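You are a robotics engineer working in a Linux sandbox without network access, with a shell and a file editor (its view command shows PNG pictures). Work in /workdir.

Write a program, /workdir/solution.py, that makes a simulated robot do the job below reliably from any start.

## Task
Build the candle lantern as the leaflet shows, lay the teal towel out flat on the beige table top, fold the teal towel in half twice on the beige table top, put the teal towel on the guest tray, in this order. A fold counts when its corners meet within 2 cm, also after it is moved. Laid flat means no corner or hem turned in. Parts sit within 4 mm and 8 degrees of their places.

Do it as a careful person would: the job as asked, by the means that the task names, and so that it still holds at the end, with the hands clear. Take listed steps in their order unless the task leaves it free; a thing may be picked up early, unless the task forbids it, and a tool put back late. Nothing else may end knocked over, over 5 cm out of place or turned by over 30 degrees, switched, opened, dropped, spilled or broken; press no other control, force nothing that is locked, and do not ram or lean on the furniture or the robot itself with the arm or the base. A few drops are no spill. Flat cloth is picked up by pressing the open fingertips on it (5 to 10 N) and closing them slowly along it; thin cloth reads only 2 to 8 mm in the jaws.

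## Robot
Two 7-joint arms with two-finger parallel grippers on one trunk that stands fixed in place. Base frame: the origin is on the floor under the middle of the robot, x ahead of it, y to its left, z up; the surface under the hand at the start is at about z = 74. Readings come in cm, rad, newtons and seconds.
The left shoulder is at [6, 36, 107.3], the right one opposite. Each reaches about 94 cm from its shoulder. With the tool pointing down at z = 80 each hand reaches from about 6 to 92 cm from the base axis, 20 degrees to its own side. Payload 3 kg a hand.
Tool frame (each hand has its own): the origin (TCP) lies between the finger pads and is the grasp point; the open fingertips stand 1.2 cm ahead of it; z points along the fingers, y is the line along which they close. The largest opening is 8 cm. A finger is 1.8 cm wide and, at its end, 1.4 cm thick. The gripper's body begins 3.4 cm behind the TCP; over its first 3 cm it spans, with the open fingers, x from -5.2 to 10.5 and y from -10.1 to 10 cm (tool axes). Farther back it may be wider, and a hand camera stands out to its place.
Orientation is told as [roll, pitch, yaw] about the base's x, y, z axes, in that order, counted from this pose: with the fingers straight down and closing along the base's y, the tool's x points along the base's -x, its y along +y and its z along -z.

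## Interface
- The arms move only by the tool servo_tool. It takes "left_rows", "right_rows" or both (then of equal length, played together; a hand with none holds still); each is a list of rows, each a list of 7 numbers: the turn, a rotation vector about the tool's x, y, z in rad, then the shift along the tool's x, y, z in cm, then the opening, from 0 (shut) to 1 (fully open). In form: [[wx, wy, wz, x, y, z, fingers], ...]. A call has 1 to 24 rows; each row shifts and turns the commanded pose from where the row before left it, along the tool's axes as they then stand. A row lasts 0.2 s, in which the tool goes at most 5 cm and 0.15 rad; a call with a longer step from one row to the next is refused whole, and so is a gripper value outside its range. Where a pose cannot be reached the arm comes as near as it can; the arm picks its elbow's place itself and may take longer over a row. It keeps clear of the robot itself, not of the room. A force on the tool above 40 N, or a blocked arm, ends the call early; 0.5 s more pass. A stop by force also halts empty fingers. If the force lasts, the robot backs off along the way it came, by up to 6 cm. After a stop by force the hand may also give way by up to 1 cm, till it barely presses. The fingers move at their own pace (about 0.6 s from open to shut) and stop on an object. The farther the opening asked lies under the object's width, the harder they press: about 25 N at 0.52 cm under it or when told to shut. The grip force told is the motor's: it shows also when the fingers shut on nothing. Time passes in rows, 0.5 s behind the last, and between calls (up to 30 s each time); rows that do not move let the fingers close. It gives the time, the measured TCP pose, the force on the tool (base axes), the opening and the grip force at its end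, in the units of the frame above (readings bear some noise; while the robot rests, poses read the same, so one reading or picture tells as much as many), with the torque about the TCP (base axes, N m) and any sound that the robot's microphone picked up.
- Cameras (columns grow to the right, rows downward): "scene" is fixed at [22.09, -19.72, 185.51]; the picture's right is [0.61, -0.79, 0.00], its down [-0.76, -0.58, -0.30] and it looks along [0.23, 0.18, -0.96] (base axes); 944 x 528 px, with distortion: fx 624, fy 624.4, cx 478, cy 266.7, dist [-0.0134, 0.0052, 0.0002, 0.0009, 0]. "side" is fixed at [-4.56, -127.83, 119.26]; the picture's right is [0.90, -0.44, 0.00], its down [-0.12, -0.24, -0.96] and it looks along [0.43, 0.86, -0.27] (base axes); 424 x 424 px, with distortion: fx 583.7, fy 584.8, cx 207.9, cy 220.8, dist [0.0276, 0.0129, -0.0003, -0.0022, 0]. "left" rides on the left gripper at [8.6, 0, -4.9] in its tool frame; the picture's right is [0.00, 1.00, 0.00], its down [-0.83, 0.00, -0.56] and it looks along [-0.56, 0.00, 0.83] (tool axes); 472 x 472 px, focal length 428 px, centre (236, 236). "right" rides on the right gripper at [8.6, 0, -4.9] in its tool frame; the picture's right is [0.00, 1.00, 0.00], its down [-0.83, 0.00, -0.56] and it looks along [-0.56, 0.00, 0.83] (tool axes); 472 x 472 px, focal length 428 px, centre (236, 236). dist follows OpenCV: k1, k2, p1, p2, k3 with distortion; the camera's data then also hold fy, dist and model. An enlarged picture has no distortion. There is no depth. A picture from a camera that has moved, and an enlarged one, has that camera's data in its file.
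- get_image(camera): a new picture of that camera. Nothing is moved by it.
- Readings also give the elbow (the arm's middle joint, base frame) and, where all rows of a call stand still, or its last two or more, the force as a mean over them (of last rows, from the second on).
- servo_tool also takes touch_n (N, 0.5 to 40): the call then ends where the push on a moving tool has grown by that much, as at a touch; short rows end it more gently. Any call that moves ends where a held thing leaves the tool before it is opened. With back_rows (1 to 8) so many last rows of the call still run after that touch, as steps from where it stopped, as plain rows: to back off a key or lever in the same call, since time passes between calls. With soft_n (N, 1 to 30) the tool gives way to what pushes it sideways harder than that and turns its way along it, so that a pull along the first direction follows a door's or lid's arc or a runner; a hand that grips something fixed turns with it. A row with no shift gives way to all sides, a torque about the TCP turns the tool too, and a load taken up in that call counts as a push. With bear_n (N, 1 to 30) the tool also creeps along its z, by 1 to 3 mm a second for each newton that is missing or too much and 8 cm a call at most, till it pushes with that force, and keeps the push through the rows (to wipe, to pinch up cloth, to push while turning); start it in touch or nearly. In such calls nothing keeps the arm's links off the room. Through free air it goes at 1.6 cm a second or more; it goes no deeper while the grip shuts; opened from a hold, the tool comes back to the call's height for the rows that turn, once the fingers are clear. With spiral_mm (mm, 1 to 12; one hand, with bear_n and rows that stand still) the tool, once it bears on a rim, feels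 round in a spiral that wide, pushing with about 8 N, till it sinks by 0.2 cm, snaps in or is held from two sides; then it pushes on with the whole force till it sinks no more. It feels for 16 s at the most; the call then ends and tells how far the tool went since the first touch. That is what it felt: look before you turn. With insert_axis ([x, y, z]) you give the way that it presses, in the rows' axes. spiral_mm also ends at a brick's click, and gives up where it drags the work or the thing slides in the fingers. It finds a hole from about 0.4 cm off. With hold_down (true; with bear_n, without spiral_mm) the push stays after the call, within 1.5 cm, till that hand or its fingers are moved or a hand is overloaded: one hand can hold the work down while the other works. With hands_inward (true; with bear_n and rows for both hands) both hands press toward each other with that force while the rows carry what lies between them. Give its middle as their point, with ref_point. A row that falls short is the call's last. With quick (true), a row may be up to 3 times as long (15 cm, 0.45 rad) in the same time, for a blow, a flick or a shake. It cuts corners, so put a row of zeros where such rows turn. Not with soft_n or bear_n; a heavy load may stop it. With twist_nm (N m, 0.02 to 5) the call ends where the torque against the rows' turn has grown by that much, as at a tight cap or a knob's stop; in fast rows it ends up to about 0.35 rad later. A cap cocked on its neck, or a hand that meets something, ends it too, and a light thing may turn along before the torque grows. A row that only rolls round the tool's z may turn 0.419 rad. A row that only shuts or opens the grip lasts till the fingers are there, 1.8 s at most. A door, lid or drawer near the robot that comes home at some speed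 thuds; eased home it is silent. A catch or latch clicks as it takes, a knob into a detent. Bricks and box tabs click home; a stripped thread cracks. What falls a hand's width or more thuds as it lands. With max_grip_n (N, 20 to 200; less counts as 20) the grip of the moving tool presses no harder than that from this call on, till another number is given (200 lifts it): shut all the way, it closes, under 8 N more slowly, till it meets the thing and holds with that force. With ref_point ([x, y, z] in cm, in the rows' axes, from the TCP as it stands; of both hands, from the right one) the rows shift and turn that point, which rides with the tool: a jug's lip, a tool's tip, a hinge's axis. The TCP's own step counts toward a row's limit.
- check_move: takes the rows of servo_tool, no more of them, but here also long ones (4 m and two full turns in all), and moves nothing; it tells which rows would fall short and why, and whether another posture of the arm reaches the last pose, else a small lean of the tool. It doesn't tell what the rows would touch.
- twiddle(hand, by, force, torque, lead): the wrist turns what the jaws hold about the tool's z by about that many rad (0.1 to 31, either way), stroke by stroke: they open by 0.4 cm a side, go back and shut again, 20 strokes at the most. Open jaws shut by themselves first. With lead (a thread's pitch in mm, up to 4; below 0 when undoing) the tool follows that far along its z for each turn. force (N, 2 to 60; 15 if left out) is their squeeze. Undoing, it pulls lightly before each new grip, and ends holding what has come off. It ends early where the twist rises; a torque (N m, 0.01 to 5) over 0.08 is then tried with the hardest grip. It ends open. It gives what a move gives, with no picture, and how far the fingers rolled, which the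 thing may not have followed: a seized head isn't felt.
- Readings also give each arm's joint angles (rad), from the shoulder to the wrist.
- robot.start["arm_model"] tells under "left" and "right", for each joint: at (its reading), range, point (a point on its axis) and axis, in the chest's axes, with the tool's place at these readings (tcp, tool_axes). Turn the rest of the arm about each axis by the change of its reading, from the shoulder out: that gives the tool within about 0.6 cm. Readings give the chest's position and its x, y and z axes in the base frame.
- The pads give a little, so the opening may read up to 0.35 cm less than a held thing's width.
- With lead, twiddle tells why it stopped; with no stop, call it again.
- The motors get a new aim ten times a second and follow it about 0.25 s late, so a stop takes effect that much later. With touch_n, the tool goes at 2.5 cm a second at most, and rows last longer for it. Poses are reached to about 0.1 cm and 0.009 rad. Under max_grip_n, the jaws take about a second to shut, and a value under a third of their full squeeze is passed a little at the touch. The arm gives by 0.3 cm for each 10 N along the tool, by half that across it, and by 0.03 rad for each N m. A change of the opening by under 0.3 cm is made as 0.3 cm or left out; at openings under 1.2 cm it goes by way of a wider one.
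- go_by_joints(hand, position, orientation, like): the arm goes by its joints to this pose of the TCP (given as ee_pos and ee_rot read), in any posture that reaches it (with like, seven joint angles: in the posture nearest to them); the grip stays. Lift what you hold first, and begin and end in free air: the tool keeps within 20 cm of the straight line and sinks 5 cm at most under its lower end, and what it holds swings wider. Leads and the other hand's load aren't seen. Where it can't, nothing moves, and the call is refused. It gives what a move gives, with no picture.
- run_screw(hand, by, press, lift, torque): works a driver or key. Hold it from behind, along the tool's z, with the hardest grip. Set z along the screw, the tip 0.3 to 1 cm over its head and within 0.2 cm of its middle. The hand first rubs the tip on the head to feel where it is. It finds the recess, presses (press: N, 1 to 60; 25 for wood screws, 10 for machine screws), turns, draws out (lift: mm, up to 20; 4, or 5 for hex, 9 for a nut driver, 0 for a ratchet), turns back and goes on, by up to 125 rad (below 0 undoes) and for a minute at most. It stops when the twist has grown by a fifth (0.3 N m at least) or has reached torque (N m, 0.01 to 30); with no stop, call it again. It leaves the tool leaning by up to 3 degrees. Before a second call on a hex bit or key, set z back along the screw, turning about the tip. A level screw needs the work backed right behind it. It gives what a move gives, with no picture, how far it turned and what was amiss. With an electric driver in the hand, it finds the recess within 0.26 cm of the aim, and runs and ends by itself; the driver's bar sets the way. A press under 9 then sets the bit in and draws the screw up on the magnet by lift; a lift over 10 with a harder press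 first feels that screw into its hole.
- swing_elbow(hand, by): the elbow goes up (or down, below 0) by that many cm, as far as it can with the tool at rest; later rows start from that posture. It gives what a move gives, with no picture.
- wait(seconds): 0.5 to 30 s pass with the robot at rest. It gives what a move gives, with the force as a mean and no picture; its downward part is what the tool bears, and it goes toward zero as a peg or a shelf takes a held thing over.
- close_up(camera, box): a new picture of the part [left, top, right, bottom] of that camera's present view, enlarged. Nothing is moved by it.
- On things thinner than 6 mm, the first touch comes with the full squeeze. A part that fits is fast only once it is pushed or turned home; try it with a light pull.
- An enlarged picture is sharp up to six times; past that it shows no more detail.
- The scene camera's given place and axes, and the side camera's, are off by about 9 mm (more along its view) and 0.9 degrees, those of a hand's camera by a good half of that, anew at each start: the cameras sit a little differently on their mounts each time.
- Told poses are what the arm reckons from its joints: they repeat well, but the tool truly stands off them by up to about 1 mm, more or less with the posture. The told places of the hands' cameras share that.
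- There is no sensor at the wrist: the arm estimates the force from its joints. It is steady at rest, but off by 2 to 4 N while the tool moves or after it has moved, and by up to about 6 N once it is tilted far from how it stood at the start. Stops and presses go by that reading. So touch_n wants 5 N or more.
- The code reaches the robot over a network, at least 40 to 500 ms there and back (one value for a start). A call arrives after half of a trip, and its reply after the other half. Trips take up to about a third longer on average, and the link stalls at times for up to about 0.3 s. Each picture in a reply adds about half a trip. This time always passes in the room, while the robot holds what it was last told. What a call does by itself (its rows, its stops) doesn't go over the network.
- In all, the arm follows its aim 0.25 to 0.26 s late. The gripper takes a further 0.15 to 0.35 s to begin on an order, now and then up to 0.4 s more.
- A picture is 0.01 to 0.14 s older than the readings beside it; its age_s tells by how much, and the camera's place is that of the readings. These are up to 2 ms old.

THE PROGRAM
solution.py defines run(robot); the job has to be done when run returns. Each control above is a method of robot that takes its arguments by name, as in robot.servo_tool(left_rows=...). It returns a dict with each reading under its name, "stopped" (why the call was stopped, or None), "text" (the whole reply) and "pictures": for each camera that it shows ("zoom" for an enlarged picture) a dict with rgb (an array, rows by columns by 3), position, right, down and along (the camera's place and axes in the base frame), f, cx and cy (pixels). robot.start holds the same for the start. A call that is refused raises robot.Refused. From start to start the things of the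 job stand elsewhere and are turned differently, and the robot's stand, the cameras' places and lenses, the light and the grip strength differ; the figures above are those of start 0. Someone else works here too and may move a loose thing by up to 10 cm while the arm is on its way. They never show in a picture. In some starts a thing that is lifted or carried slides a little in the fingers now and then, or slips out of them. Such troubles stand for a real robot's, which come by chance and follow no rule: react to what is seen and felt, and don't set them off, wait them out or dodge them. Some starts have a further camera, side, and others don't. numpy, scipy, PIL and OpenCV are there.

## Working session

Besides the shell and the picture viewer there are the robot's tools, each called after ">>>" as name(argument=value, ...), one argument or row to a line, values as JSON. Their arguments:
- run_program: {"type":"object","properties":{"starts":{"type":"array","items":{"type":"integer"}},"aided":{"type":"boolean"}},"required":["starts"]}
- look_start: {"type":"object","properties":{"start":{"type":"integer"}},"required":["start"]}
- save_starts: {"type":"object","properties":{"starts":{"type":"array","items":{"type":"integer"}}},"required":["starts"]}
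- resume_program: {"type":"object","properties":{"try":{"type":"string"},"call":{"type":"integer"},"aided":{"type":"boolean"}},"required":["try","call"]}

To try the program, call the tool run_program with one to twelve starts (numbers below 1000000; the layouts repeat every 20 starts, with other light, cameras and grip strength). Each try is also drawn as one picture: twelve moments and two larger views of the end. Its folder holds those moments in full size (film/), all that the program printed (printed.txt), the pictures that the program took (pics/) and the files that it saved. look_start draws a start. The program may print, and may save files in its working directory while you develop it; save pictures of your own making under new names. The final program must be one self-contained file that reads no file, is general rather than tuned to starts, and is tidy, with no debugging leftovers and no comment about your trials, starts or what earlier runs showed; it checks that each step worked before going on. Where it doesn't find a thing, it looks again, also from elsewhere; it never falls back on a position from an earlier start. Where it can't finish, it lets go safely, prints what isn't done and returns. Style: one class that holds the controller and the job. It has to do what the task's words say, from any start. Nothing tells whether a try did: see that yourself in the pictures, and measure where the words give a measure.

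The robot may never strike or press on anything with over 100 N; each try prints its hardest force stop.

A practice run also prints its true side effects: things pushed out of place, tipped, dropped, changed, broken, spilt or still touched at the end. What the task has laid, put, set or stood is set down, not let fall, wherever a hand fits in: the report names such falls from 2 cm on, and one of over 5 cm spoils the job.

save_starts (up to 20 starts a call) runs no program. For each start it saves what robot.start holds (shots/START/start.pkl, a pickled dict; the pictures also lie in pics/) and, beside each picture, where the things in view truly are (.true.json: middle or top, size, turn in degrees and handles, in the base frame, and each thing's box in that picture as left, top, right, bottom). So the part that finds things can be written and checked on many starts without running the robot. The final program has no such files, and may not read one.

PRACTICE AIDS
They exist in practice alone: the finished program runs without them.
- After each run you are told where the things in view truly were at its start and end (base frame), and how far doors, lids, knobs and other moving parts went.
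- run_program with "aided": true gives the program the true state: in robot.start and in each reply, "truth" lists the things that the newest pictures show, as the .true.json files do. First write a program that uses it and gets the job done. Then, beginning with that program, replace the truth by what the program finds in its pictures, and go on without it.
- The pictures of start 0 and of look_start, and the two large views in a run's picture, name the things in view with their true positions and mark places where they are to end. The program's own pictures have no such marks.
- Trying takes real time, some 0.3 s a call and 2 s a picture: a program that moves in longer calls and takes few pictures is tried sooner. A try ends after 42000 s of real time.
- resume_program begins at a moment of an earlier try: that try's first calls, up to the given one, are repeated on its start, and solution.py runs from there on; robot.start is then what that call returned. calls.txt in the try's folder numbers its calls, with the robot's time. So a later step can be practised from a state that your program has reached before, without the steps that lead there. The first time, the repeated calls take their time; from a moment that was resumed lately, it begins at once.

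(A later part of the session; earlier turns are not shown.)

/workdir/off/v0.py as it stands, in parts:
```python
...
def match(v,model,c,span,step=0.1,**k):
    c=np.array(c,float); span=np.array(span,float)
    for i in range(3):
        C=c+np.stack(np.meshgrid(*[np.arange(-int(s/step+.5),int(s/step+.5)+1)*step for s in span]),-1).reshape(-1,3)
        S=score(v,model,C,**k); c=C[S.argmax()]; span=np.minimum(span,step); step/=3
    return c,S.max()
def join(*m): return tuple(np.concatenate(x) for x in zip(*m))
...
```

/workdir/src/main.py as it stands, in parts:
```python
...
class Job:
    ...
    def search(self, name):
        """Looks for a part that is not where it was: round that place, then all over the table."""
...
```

>>> run_program(
  starts=[40,42,43,44,46,48,49,51,53,54,58,59],
  aided=true,
)

```text
start 40: the program ran to its end; ended at 598 s after 262 calls; force stops 1, the hardest at 44 N; side effects: gt towel is still touched; picture: runs/040_start40/film.png
truly, at the start (base frame, cm): brass candle cup middle [47.4, 36.3, 75.1], turned 120.0 degrees; votive candle middle [33.4, 17.6, 76.7], turned 42.0 degrees; amber glass chimney middle [50.2, 21.9, 78.2], turned -113.0 degrees; teal towel middle [50.0, -12.5, 76.1], its own corners [[43.2, -10.2, 74.3], [52.0, 0.4, 75.0], [60.7, -22.1, 74.3], [38.8, -16.4, 75.2]], 27% lying open; beige table top top [63.4, -14.0, 74.0], turned -90.0 degrees; guest tray top [46.9, -48.5, 74.6], turned -90.0 degrees; guest tray middle [50.4, -48.5, 75.1], turned -90.0 degrees
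truly, at the end (base frame, cm): brass candle cup middle [64.2, -48.4, 75.7], turned -7.0 degrees; votive candle middle [64.2, -48.5, 77.7], turned 45.0 degrees; amber glass chimney middle [64.2, -48.5, 79.2], turned -111.0 degrees; teal towel middle [48.2, 2.3, 82.4], its own corners [[43.5, 13.8, 75.6], [49.5, 13.5, 95.5], [48.7, 12.6, 93.3], [44.4, 13.3, 74.7]], 19% lying open; beige table top top [63.4, -14.0, 74.0], turned -90.0 degrees; guest tray top [47.1, -48.3, 74.6], turned -90.0 degrees; leaflet middle [84.0, 0.4, 87.3], turned -92.0 degrees

start 42: the program ran to its end; ended at 1001 s after 414 calls; force stops 0; side effects: gt towel is still touched; picture: runs/040_start42/film.png
truly, at the start (base frame, cm): brass candle cup middle [40.5, 36.3, 75.1], turned -168.0 degrees; votive candle middle [52.4, 40.1, 76.7], turned -110.0 degrees; amber glass chimney middle [54.3, 27.2, 78.2], turned 126.0 degrees; teal towel middle [45.5, -5.3, 76.0], its own corners [[39.1, -2.5, 74.3], [48.8, 7.4, 74.8], [53.6, -18.0, 74.3], [35.5, -8.2, 76.0]], 29% lying open; beige table top top [58.4, -4.0, 74.0], turned -90.0 degrees; guest tray top [41.9, -38.5, 74.6], turned -90.0 degrees; leaflet middle [75.9, 7.2, 87.3], turned -103.0 degrees; guest tray middle [45.4, -38.5, 75.1], turned -90.0 degrees
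truly, at the end (base frame, cm): brass candle cup middle [59.0, -38.4, 75.7], turned -168.0 degrees; votive candle middle [59.1, -38.4, 77.7], turned -64.0 degrees; amber glass chimney middle [59.1, -38.3, 79.2], turned 126.0 degrees; teal towel middle [42.8, 4.0, 74.7], its own corners [[56.8, 14.5, 74.8], [27.1, 14.9, 75.3], [28.6, 13.1, 74.3], [58.1, 13.5, 74.3]], 49% lying open; beige table top top [58.4, -4.0, 74.0], turned -90.0 degrees; guest tray top [41.9, -38.5, 74.6], turned -90.0 degrees; leaflet middle [75.9, 7.2, 87.3], turned -103.0 degrees; guest tray middle [45.4, -38.5, 75.1], turned -90.0 degrees

start 43: the program ran to its end; ended at 856 s after 369 calls; force stops 0; side effects: none; picture: runs/040_start43/film.png
truly, at the start (base frame, cm): brass candle cup middle [50.6, 40.7, 75.1], turned 177.0 degrees; votive candle middle [66.5, 25.8, 76.7], turned 173.0 degrees; amber glass chimney middle [48.2, 25.6, 78.2], turned -119.0 degrees; teal towel middle [63.6, -11.4, 76.0], its own corners [[57.9, -7.9, 74.3], [67.7, 1.0, 74.7], [70.7, -23.5, 74.3], [51.0, -14.4, 74.6]], 28% lying open; beige table top top [73.4, -9.0, 74.0], turned -90.0 degrees; guest tray top [56.9, -43.5, 74.6], turned -90.0 degrees; guest tray middle [60.4, -43.5, 75.1], turned -90.0 degrees; leaflet middle [85.2, 2.9, 87.3], turned -91.0 degrees
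truly, at the end (base frame, cm): brass candle cup middle [74.1, -43.6, 75.7], turned -179.0 degrees; votive candle middle [74.2, -43.6, 77.7], turned 175.0 degrees; amber glass chimney middle [74.2, -43.6, 79.2], turned -119.0 degrees; teal towel middle [46.2, 4.9, 75.1], its own corners [[41.1, 15.4, 74.3], [41.1, 15.1, 76.0], [37.2, 16.0, 74.0], [40.6, 15.6, 74.9]], 30% lying open; beige table top top [73.4, -9.0, 74.0], turned -90.0 degrees; guest tray top [57.1, -43.5, 74.6], turned -90.0 degrees

start 44: the program ran to its end; ended at 1006 s after 438 calls; force stops 0; side effects: gt towel is still touched; picture: runs/040_start44/film.png
truly, at the start (base frame, cm): brass candle cup middle [37.7, 37.5, 75.1], turned -103.0 degrees; votive candle middle [43.4, 45.9, 76.7], turned -49.0 degrees; amber glass chimney middle [55.9, 36.2, 78.2], turned 3.0 degrees; teal towel middle [41.7, 2.3, 76.0], its own corners [[37.0, 6.9, 74.3], [49.7, 12.5, 74.7], [45.3, -13.3, 74.3], [30.0, 3.9, 74.8]], 29% lying open; beige table top top [58.4, 1.0, 74.0], turned -90.0 degrees; guest tray top [41.9, -33.5, 74.6], turned -90.0 degrees; leaflet middle [76.2, 13.8, 87.3], turned -96.0 degrees; guest tray middle [45.4, -33.5, 75.1], turned -90.0 degrees
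truly, at the end (base frame, cm): brass candle cup middle [58.8, -33.4, 75.7], turned -105.0 degrees; votive candle middle [58.9, -33.3, 77.7], turned -48.0 degrees; amber glass chimney middle [58.8, -33.3, 79.2], turned 4.0 degrees; teal towel middle [35.2, 5.7, 74.8], its own corners [[33.4, 31.4, 76.0], [46.3, 20.9, 74.1], [33.1, -19.4, 74.3], [46.5, -7.0, 74.8]], 53% lying open; beige table top top [58.4, 1.0, 74.0], turned -90.0 degrees; guest tray top [41.9, -33.5, 74.6], turned -90.0 degrees; guest tray middle [45.4, -33.5, 75.1], turned -90.0 degrees; leaflet middle [76.2, 13.8, 87.3], turned -96.0 degrees

start 46: the program ran to its end; ended at 1002 s after 450 calls; force stops 0; side effects: none; picture: runs/040_start46/film.png
truly, at the start (base frame, cm): brass candle cup middle [65.6, 37.3, 75.1], turned 106.0 degrees; votive candle middle [69.2, 21.6, 76.7], turned 121.0 degrees; amber glass chimney middle [48.1, 29.2, 78.2], turned 104.0 degrees; teal towel middle [63.7, 0.0, 76.1], its own corners [[60.2, 6.1, 74.3], [74.1, 8.2, 75.3], [62.6, -13.5, 74.3], [52.6, 4.2, 74.4]], 27% lying open; beige table top top [73.4, -4.0, 74.0], turned -90.0 degrees; guest tray top [56.9, -38.5, 74.6], turned -90.0 degrees; guest tray middle [60.4, -38.5, 75.1], turned -90.0 degrees; leaflet middle [87.7, 13.2, 87.3], turned -79.0 degrees
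truly, at the end (base frame, cm): brass candle cup middle [74.0, -38.5, 75.7], turned 106.0 degrees; votive candle middle [74.0, -38.5, 77.7], turned 120.0 degrees; amber glass chimney middle [74.0, -38.5, 79.2], turned 105.0 degrees; teal towel middle [54.8, 1.8, 74.3], its own corners [[39.7, 23.8, 74.6], [68.5, 24.2, 74.6], [69.5, -20.5, 74.3], [40.1, -20.1, 75.1]], 100% lying open; beige table top top [73.4, -4.0, 74.0], turned -90.0 degrees; guest tray top [56.9, -38.5, 74.6], turned -90.0 degrees

start 48: the program ran to its end; ended at 867 s after 385 calls; force stops 2, the hardest at 41 N; side effects: none; picture: runs/040_start48/film.png
truly, at the start (base frame, cm): brass candle cup middle [31.5, 19.7, 75.1], turned 111.0 degrees; votive candle middle [56.5, 39.4, 76.7], turned -72.0 degrees; amber glass chimney middle [45.5, 51.8, 78.2], turned -46.0 degrees; teal towel middle [45.7, 2.8, 75.9], its own corners [[39.6, 6.0, 74.3], [48.4, 15.5, 74.8], [53.3, -9.6, 74.3], [33.1, -0.5, 75.0]], 29% lying open; beige table top top [58.4, 1.0, 74.0], turned -90.0 degrees; guest tray top [41.9, -33.5, 74.6], turned -90.0 degrees; leaflet middle [77.2, 6.5, 87.3], turned -101.0 degrees; guest tray middle [45.4, -33.5, 75.1], turned -90.0 degrees
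truly, at the end (base frame, cm): brass candle cup middle [59.0, -33.5, 75.7], turned 110.0 degrees; votive candle middle [59.0, -33.6, 77.7], turned -73.0 degrees; amber glass chimney middle [58.9, -33.5, 79.2], turned -45.0 degrees; teal towel middle [42.3, 5.7, 74.4], its own corners [[57.9, 27.3, 74.3], [28.6, 27.7, 74.3], [27.7, -15.6, 76.1], [52.1, -16.8, 74.7]], 93% lying open; beige table top top [58.4, 1.0, 74.0], turned -90.0 degrees; guest tray top [41.9, -33.5, 74.6], turned -90.0 degrees; guest tray middle [45.4, -33.5, 75.1], turned -90.0 degrees

start 49: the program ran to its end; ended at 1002 s after 447 calls; force stops 3, the hardest at 75 N; side effects: gt towel is still touched; picture: runs/040_start49/film.png
truly, at the start (base frame, cm): brass candle cup middle [56.5, 41.6, 75.1], turned 63.0 degrees; votive candle middle [57.9, 30.3, 76.7], turned 9.0 degrees; amber glass chimney middle [69.7, 27.4, 78.2], turned -159.0 degrees; teal towel middle [54.2, -8.4, 76.1], its own corners [[47.6, -5.0, 74.3], [57.6, 4.5, 75.0], [61.8, -19.8, 74.3], [43.4, -10.6, 75.7]], 29% lying open; beige table top top [68.4, -9.0, 74.0], turned -90.0 degrees; guest tray top [51.9, -43.5, 74.6], turned -90.0 degrees; guest tray middle [55.4, -43.5, 75.1], turned -90.0 degrees; leaflet middle [80.8, -1.4, 87.3], turned -92.0 degrees
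truly, at the end (base frame, cm): brass candle cup middle [69.0, -43.3, 75.7], turned 110.0 degrees; votive candle middle [69.0, -43.3, 77.7], turned 10.0 degrees; amber glass chimney middle [69.1, -43.2, 79.2], turned -161.0 degrees; teal towel middle [44.0, 3.7, 74.6], its own corners [[45.6, 27.7, 74.3], [50.1, 17.0, 74.3], [37.3, -22.0, 74.3], [59.3, -11.9, 74.9]], 60% lying open; beige table top top [68.4, -9.0, 74.0], turned -90.0 degrees; guest tray top [51.9, -43.4, 74.6], turned -90.0 degrees; leaflet middle [81.1, -1.5, 87.3], turned -93.0 degrees; guest tray middle [55.4, -43.4, 75.1], turned -90.0 degrees

start 51: the program ran to its end; ended at 1002 s after 421 calls; force stops 0; side effects: gt towel is still touched; picture: runs/040_start51/film.png
truly, at the start (base frame, cm): brass candle cup middle [45.1, 34.3, 75.1], turned 75.0 degrees; votive candle middle [57.8, 26.4, 76.7], turned -149.0 degrees; amber glass chimney middle [74.9, 35.8, 78.2], turned -176.0 degrees; teal towel middle [54.7, 2.2, 76.1], its own corners [[48.8, 5.8, 74.3], [58.1, 14.7, 74.6], [61.9, -9.6, 74.3], [43.1, 1.2, 74.8]], 28% lying open; beige table top top [68.4, 1.0, 74.0], turned -90.0 degrees; guest tray top [51.9, -33.5, 74.6], turned -90.0 degrees; guest tray middle [55.4, -33.5, 75.1], turned -90.0 degrees; leaflet middle [87.9, 5.2, 87.3], turned -85.0 degrees
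truly, at the end (base frame, cm): brass candle cup middle [69.3, -33.2, 75.7], turned 76.0 degrees; votive candle middle [69.4, -33.3, 77.7], turned -149.0 degrees; amber glass chimney middle [69.4, -33.4, 79.2], turned -165.0 degrees; teal towel middle [50.2, -7.1, 79.2], its own corners [[51.1, -20.2, 93.7], [58.7, -15.5, 74.3], [45.5, 7.4, 75.1], [55.0, -3.6, 74.3]], 25% lying open; beige table top top [68.4, 1.0, 74.0], turned -90.0 degrees; guest tray top [52.2, -33.2, 74.6], turned -90.0 degrees; guest tray middle [55.7, -33.2, 75.1], turned -90.0 degrees; leaflet middle [87.9, 5.2, 87.3], turned -85.0 degrees

start 53: the program ran to its end; ended at 1005 s after 442 calls; force stops 0; side effects: gt towel is still touched; picture: runs/040_start53/film.png
truly, at the start (base frame, cm): brass candle cup middle [51.8, 30.7, 75.1], turned 145.0 degrees; votive candle middle [63.9, 39.0, 76.7], turned -90.0 degrees; amber glass chimney middle [66.3, 54.0, 78.2], turned -74.0 degrees; teal towel middle [73.6, -1.9, 76.1], its own corners [[69.1, 3.1, 74.3], [79.7, 10.4, 75.8], [79.8, -11.1, 74.3], [61.0, -4.3, 77.3]], 29% lying open; beige table top top [78.4, 1.0, 74.0], turned -90.0 degrees; guest tray top [61.9, -33.5, 74.6], turned -90.0 degrees; guest tray middle [65.4, -33.5, 75.1], turned -90.0 degrees; leaflet middle [90.8, 5.3, 87.3], turned -89.0 degrees
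truly, at the end (base frame, cm): brass candle cup middle [78.9, -33.6, 75.7], turned 143.0 degrees; votive candle middle [78.9, -33.7, 77.7], turned -124.0 degrees; amber glass chimney middle [78.9, -33.6, 79.2], turned -75.0 degrees; teal towel middle [61.5, 24.0, 78.9], its own corners [[64.7, 19.0, 76.2], [57.6, 34.8, 95.1], [66.9, 13.6, 76.2], [70.5, 12.8, 74.6]], 23% lying open; beige table top top [78.4, 1.0, 74.0], turned -90.0 degrees; guest tray top [61.9, -33.5, 74.6], turned -90.0 degrees; leaflet middle [90.8, 5.3, 87.3], turned -89.0 degrees

start 54: the program ran to its end; ended at 1000 s after 449 calls; force stops 2, the hardest at 40 N; side effects: none; picture: runs/040_start54/film.png
truly, at the start (base frame, cm): brass candle cup middle [54.2, 28.6, 75.1], turned -85.0 degrees; votive candle middle [71.6, 33.5, 76.7], turned 105.0 degrees; amber glass chimney middle [69.9, 23.5, 78.2], turned -22.0 degrees; teal towel middle [70.1, -18.7, 76.0], its own corners [[66.2, -13.2, 74.3], [80.2, -9.8, 75.0], [71.9, -34.5, 74.3], [56.8, -17.1, 77.0]], 30% lying open; beige table top top [78.4, -14.0, 74.0], turned -90.0 degrees; guest tray top [61.9, -48.5, 74.6], turned -90.0 degrees; guest tray middle [65.4, -48.5, 75.1], turned -90.0 degrees
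truly, at the end (base frame, cm): brass candle cup middle [78.8, -48.8, 75.7], turned -81.0 degrees; votive candle middle [78.9, -48.9, 77.7], turned -166.0 degrees; amber glass chimney middle [78.9, -48.9, 79.2], turned -21.0 degrees; teal towel middle [58.2, 0.0, 74.3], its own corners [[43.4, 22.1, 74.8], [72.4, 22.3, 74.3], [72.2, -22.7, 74.3], [42.8, -21.8, 74.9]], 100% lying open; beige table top top [78.4, -14.0, 74.0], turned -90.0 degrees; guest tray top [61.9, -48.6, 74.6], turned -90.0 degrees; guest tray middle [65.4, -48.6, 75.1], turned -90.0 degrees

start 58: the program ran to its end; ended at 571 s after 254 calls; force stops 3, the hardest at 48 N; side effects: gt towel is still touched; picture: runs/040_start58/film.png
truly, at the start (base frame, cm): brass candle cup middle [45.7, 14.0, 75.1], turned 26.0 degrees; votive candle middle [77.5, 14.0, 76.7], turned 110.0 degrees; amber glass chimney middle [68.1, 30.9, 78.2], turned -30.0 degrees; teal towel middle [64.9, -14.2, 76.1], its own corners [[61.0, -8.5, 74.3], [74.8, -5.3, 75.4], [67.1, -28.9, 74.3], [53.9, -10.4, 75.0]], 28% lying open; beige table top top [73.4, -14.0, 74.0], turned -90.0 degrees; guest tray top [56.9, -48.5, 74.6], turned -90.0 degrees; guest tray middle [60.4, -48.5, 75.1], turned -90.0 degrees
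truly, at the end (base frame, cm): brass candle cup middle [74.0, -48.4, 75.7], turned 26.0 degrees; votive candle middle [74.0, -48.5, 77.7], turned 111.0 degrees; amber glass chimney middle [74.0, -48.5, 79.2], turned -30.0 degrees; teal towel middle [59.1, -22.7, 81.1], its own corners [[65.7, -13.8, 74.3], [55.8, -23.7, 74.7], [52.1, -26.0, 91.8], [50.8, -22.7, 74.3]], 17% lying open; beige table top top [73.4, -14.0, 74.0], turned -90.0 degrees; guest tray top [56.9, -48.5, 74.6], turned -90.0 degrees; guest tray middle [60.4, -48.5, 75.1], turned -90.0 degrees; leaflet middle [93.0, -2.0, 87.3], turned -86.0 degrees

start 59: the program ran to its end; ended at 1003 s after 416 calls; force stops 1, the hardest at 41 N; side effects: gt towel is still touched; picture: runs/040_start59/film.png
truly, at the start (base frame, cm): brass candle cup middle [56.5, 21.8, 75.1], turned -158.0 degrees; votive candle middle [41.8, 36.8, 76.7], turned 57.0 degrees; amber glass chimney middle [40.5, 22.6, 78.2], turned -159.0 degrees; teal towel middle [54.9, -3.2, 76.2], its own corners [[48.2, -1.8, 74.3], [55.8, 9.7, 75.1], [65.3, -12.2, 74.3], [44.5, -7.7, 75.3]], 27% lying open; beige table top top [63.4, -9.0, 74.0], turned -90.0 degrees; guest tray top [46.9, -43.5, 74.6], turned -90.0 degrees; guest tray middle [50.4, -43.5, 75.1], turned -90.0 degrees; leaflet middle [77.7, -0.1, 87.3], turned -102.0 degrees
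truly, at the end (base frame, cm): brass candle cup middle [63.9, -43.4, 75.7], turned 166.0 degrees; votive candle middle [64.0, -43.5, 77.7], turned 10.0 degrees; amber glass chimney middle [63.9, -43.4, 79.2], turned -163.0 degrees; teal towel middle [49.7, 20.3, 80.9], its own corners [[39.6, 26.8, 84.9], [46.4, 24.3, 81.4], [58.0, 8.5, 74.3], [52.9, 1.8, 74.3]], 23% lying open; beige table top top [63.4, -9.0, 74.0], turned -90.0 degrees; guest tray top [46.8, -43.1, 74.6], turned -91.0 degrees; leaflet middle [77.7, -0.1, 87.3], turned -102.0 degrees
```

```bash
cd /workdir; cat > tools/sm.py <<'E'
import sys,re,glob
# compact towel history per start
for d in sorted(glob.glob(f'runs/{sys.argv[1]}_start*')):
    out=[]; n=0
    for l in open(d+'/log.txt'):
        t=l.split('s ')[0]
        if m:=re.search(r' look_at_towel .*area (\d+) .* v(\d+)',l): out.append(f'{m[1]}(v{m[2]})')
        elif m:=re.search(r' (spread_by_diagonal|spread_by_edge|first_fold|second_fold|put_on_tray) +-> (RAISED .{0,45})?',l): out.append({'spread_by_diagonal':'D','spread_by_edge':'E','first_fold':'F1','second_fold':'F2','put_on_tray':'TRAY'}[m[1]]+(f'!{m[2][7:].strip()}!' if m[2] else ''))
        elif 'lies_flat  -> True' in l: out.append(f'FLAT@{t}')
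        elif ' insert chimney' in l and 'RAISED' not in l: out=[x for x in out if x.startswith('[')]+[f'L@{t}']
        elif l.startswith('Setback') and not any(x.startswith('L@') for x in out): out.append('['+l[9:45].strip()+']')
        elif re.match(r'\w*Error|Not done|Done|END',l): out.append(l.strip()[:90])
    print(d[-7:],' '.join(out)); print()
E
python3 tools/sm.py 040
cat > tools/fd.py <<'E'
import sys,glob,json,numpy as np
np.set_printoptions(precision=1,suppress=True,floatmode='fixed')
rows=[]
for run in sys.argv[1:]:
  for d in sorted(glob.glob(f'runs/{run}_start*')):
    cur=None
    for l in open(d+'/log.txt'):
        if not l.startswith('DATA'): continue
        r=json.loads(l[5:]); K=np.array(r.pop('K')); tag=r.pop('tag'); r.pop('t')
        if tag=='flat':
            o=np.argsort(K[:,1]); b=sorted(o[:2],key=lambda i:K[i,0]); t=sorted(o[2:],key=lambda i:K[i,0]); L=[b[0],t[0],t[1],b[1]]
            cur=dict(d=d[5:8]+'_'+d.split('start')[1],P=r); rows.append(cur)
        else: cur[tag]=K[L]
for c in rows:
    s=c['d']+' '+' '.join(f'{k[:2]}{v}' for k,v in c['P'].items())
    if 'half' in c:
        H=c['half']; ex=(H[3]-H[0])[:2]; ex/=np.linalg.norm(ex); B=np.c_[ex,[-ex[1],ex[0]]]
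        s+=f"\n     half n{(H[1]-H[0])[:2]@B} f{(H[2]-H[3])[:2]@B} z{H[:,2]}"
        if 'packet' in c:
            P=c['packet']; q=(P[1:,:2]-P[0,:2])@B; D=max(np.linalg.norm((a-b)[:2]) for a in P for b in P)
            s+=f" | L2{q[0]} L3{q[1]} L4{q[2]} z{P[:,2]} S{-q[0,0]+q[2,0]-q[1,0]:.1f} D{D:.1f}"
        if 'tray' in c: P=c['tray']; s+=f" tray D{max(np.linalg.norm((a-b)[:2]) for a in P for b in P):.1f}"
    print(s)
E
python3 tools/fd.py 040
```

```text
start40 L@213 354(v37) D 813(v43) E 846(v44) D 598(v48) E 965(v49) E 1294(v50) FLAT@541 678(v51) F1 F2!stopped in row 1 (left hand): the arm was blo! RuntimeError: stopped in row 1 (left hand): the arm was blocked; the commanded pose is now RuntimeError: stopped in row 11 (left hand): the force on the tool passed its limit at 44  END 597.9 real 5246

start42 L@234 373(v41) D 553(v51) E 434(v52) D 699(v60) E 557(v61) D 692(v65) E 1137(v66) E 1102(v67) E 1116(v68) E 1299(v69) FLAT@977 F1 TimeoutError: cap END 1000.8 real 8352

start43 L@222 364(v40) D!a tip of the towel could not be pinched! 418(v43) D 755(v52) E 1276(v53) FLAT@446 676(v54) F1 384(v55) F2 378(v56) D 741(v60) E 1260(v61) E 1087(v62) E 1110(v63) E 1294(v64) FLAT@790 675(v65) F1 F2!stopped in row 6 (left hand): the arm was blo! END 856.0 real 6407

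start44 [the cup is no longer where it was] L@234 366(v47) D 667(v57) E 567(v58) D 700(v65) E 581(v66) D 474(v71) D 493(v75) D 631(v79) D 699(v84) E TimeoutError: cap END 1005.7 real 8311

start46 L@204 350(v41) D 416(v45) E 1292(v46) E 1300(v47) FLAT@368 663(v48) F1 F2!the towel slipped out of the fingers! 460(v49) D!the towel lies out of reach! 264(v54) D!the towel lies out of reach! 307(v59) D 779(v63) E 933(v64) E 1308(v65) FLAT@711 677(v67) F1!the folded towel measures 33.3 by 22.6 cm! 679(v68) D 738(v77) E 1020(v78) E TimeoutError: cap END 1002.3 real 7840

start48 L@206 364(v40) D 486(v44) D 609(v48) E 778(v49) E 1002(v50) E 955(v51) E 901(v52) E 1054(v53) D 666(v57) E 937(v58) E 726(v59) D!stopped in row 8 (right hand): the force on t! 726(v61) E 1217(v62) E 1116(v63) E RuntimeError: the towel could not be laid flat END 866.6 real 6474

start49 [the cup is no longer where it was] L@244 360(v45) D 745(v51) E 1292(v52) FLAT@410 674(v53) F1 377(v54) F2 370(v55) D!the towel's hanging end was not found! 282(v58) D!a tip of the towel could not be pinched! 282(v60) D!a tip of the towel could not be pinched! 282(v62) D!a tip of the towel could not be pinched! 282(v64) D 602(v74) E 486(v75) D 817(v85) E TimeoutError: cap END 1002.4 real 8481

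start51 [the cup is no longer where it was] [the cup does not go into its seat] L@369 364(v53) D 680(v59) E 1300(v60) FLAT@534 674(v61) F1 373(v62) F2 367(v63) D!the towel's hanging end was not found! 278(v66) D 769(v76) E 961(v77) E 636(v78) D TimeoutError: cap END 1001.7 real 7577

start53 L@206 420(v39) D 623(v47) E 854(v48) E 656(v49) D 858(v60) D 554(v69) D 732(v74) E 527(v75) D TimeoutError: cap END 1004.8 real 8608

start54 [stopped in row 8 (right hand): the f] [the candle is no longer where it was] L@282 387(v53) D 525(v58) D 662(v62) E 1275(v63) FLAT@473 673(v64) F1 364(v65) F2 362(v66) D!the towel's hanging end was not found! 267(v69) D!stopped in row 5 (right hand): the held thing! 360(v74) D 743(v79) E 515(v80) D 735(v84) E 1254(v85) E 1097(v86) E TimeoutError: cap END 1000.2 real 7202

start58 L@190 368(v37) D 758(v43) E 1266(v44) E!the towel slipped out of the fingers! 383(v45) D!stopped in row 5 (right hand): the held thing! 349(v50) D!stopped in row 3 (right hand): the force on t! RuntimeError: stopped in row 3 (right hand): the force on the tool passed its limit at 40  RuntimeError: stopped in row 3 (left hand): the force on the tool passed its limit at 48 N END 571.0 real 4980

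start59 [stopped in row 7 (left hand): the he] [the cup is no longer where it was] L@296 339(v49) D 599(v53) E 1017(v54) E 1296(v55) FLAT@473 694(v56) F1!the folded towel measures 33.9 by 23.1 cm! 689(v57) D 760(v67) E 1270(v68) E 986(v69) E 855(v70) D TimeoutError: cap END 1002.8 real 7446

040_40 ps-0.12 ne0.6 fa-0.06 ma4.2 en2.71 ap11.74 ro0.55
     half n[-1.0  0.3] f[-1.0  0.9] z[0.7 1.5 0.8 0.3] | L2[-0.9  0.4] L3[26.0 -0.4] L4[25.2 -1.4] z[0.7 1.6 4.7 2.4] S0.1 D26.9
040_42 ps-0.5 ne0.57 fa0.1 ma4.6 en2.26 ap12.22 ro0
040_43 ps-0.06 ne0.55 fa-0.16 ma4.6 en3.54 ap11.31 ro0
     half n[-0.3  0.8] f[-0.3  0.4] z[0.3 0.8 0.8 0.3] | L2[-0.2  0.9] L3[-3.8 -0.4] L4[-2.3 -0.9] z[0.3 0.9 0.9 2.6] S1.7 D3.8
040_43 ps-0.2 ne0.7 fa-0.17 ma4.6 en2.3 ap12.3 ro0.3
     half n[-0.4  0.1] f[-0.6  0.6] z[0.3 1.5 0.9 0.3] | L2[-0.5  0.2] L3[-3.9  0.6] L4[ 0.0 -0.3] z[0.3 0.9 0.0 2.0] S4.4 D4.0
040_46 ps-0.07 ne0.61 fa0.53 ma4.6 en2.22 ap12.27 ro0
     half n[-2.5 -4.0] f[-2.9  5.2] z[0.3 0.7 0.3 0.3] | L2[-2.5 -4.0] L3[25.3  4.3] L4[29.2  0.1] z[0.3 0.7 0.3 0.3] S6.5 D32.0
040_46 ps-0.34 ne0.93 fa-0.11 ma4.6 en3.56 ap11.33 ro0.3
040_49 ps-0.05 ne0.76 fa0.41 ma4.2 en3.59 ap12.4 ro0.3
     half n[-0.9  0.6] f[-1.2  1.0] z[0.3 1.0 1.5 0.6] | L2[-0.9  0.6] L3[-2.4  1.6] L4[-1.7  0.6] z[0.3 0.7 0.5 1.9] S1.6 D2.9
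040_51 ps-0.17 ne0.76 fa-0.13 ma4.6 en3.29 ap11.75 ro0
     half n[-0.7 -0.1] f[-1.1  0.7] z[0.3 0.8 0.9 0.3] | L2[-0.8 -0.1] L3[-3.2  0.1] L4[-2.0 -0.0] z[0.3 0.8 0.8 2.7] S2.0 D3.2
040_54 ps-0.21 ne0.62 fa0.05 ma4.6 en2.26 ap11.64 ro0
     half n[-0.6  0.2] f[-0.7  1.1] z[0.3 0.9 0.7 0.4] | L2[-0.6  0.2] L3[-3.8  0.2] L4[-2.7 -1.1] z[ 0.3  0.7 -1.3  2.6] S1.8 D3.8
040_59 ps-0.41 ne0.83 fa-0.21 ma4.6 en3.22 ap11.53 ro0.3
```

```bash
cd /workdir && wc -l src/main.py && ls runs | tail -20
```

```text
1071 src/main.py
032_start18
033_start18
034_start18
035_start18
036_start18
037_start18
038_start18
039_start18
040_start40
040_start42
040_start43
040_start44
040_start46
040_start48
040_start49
040_start51
040_start53
040_start54
040_start58
040_start59
```

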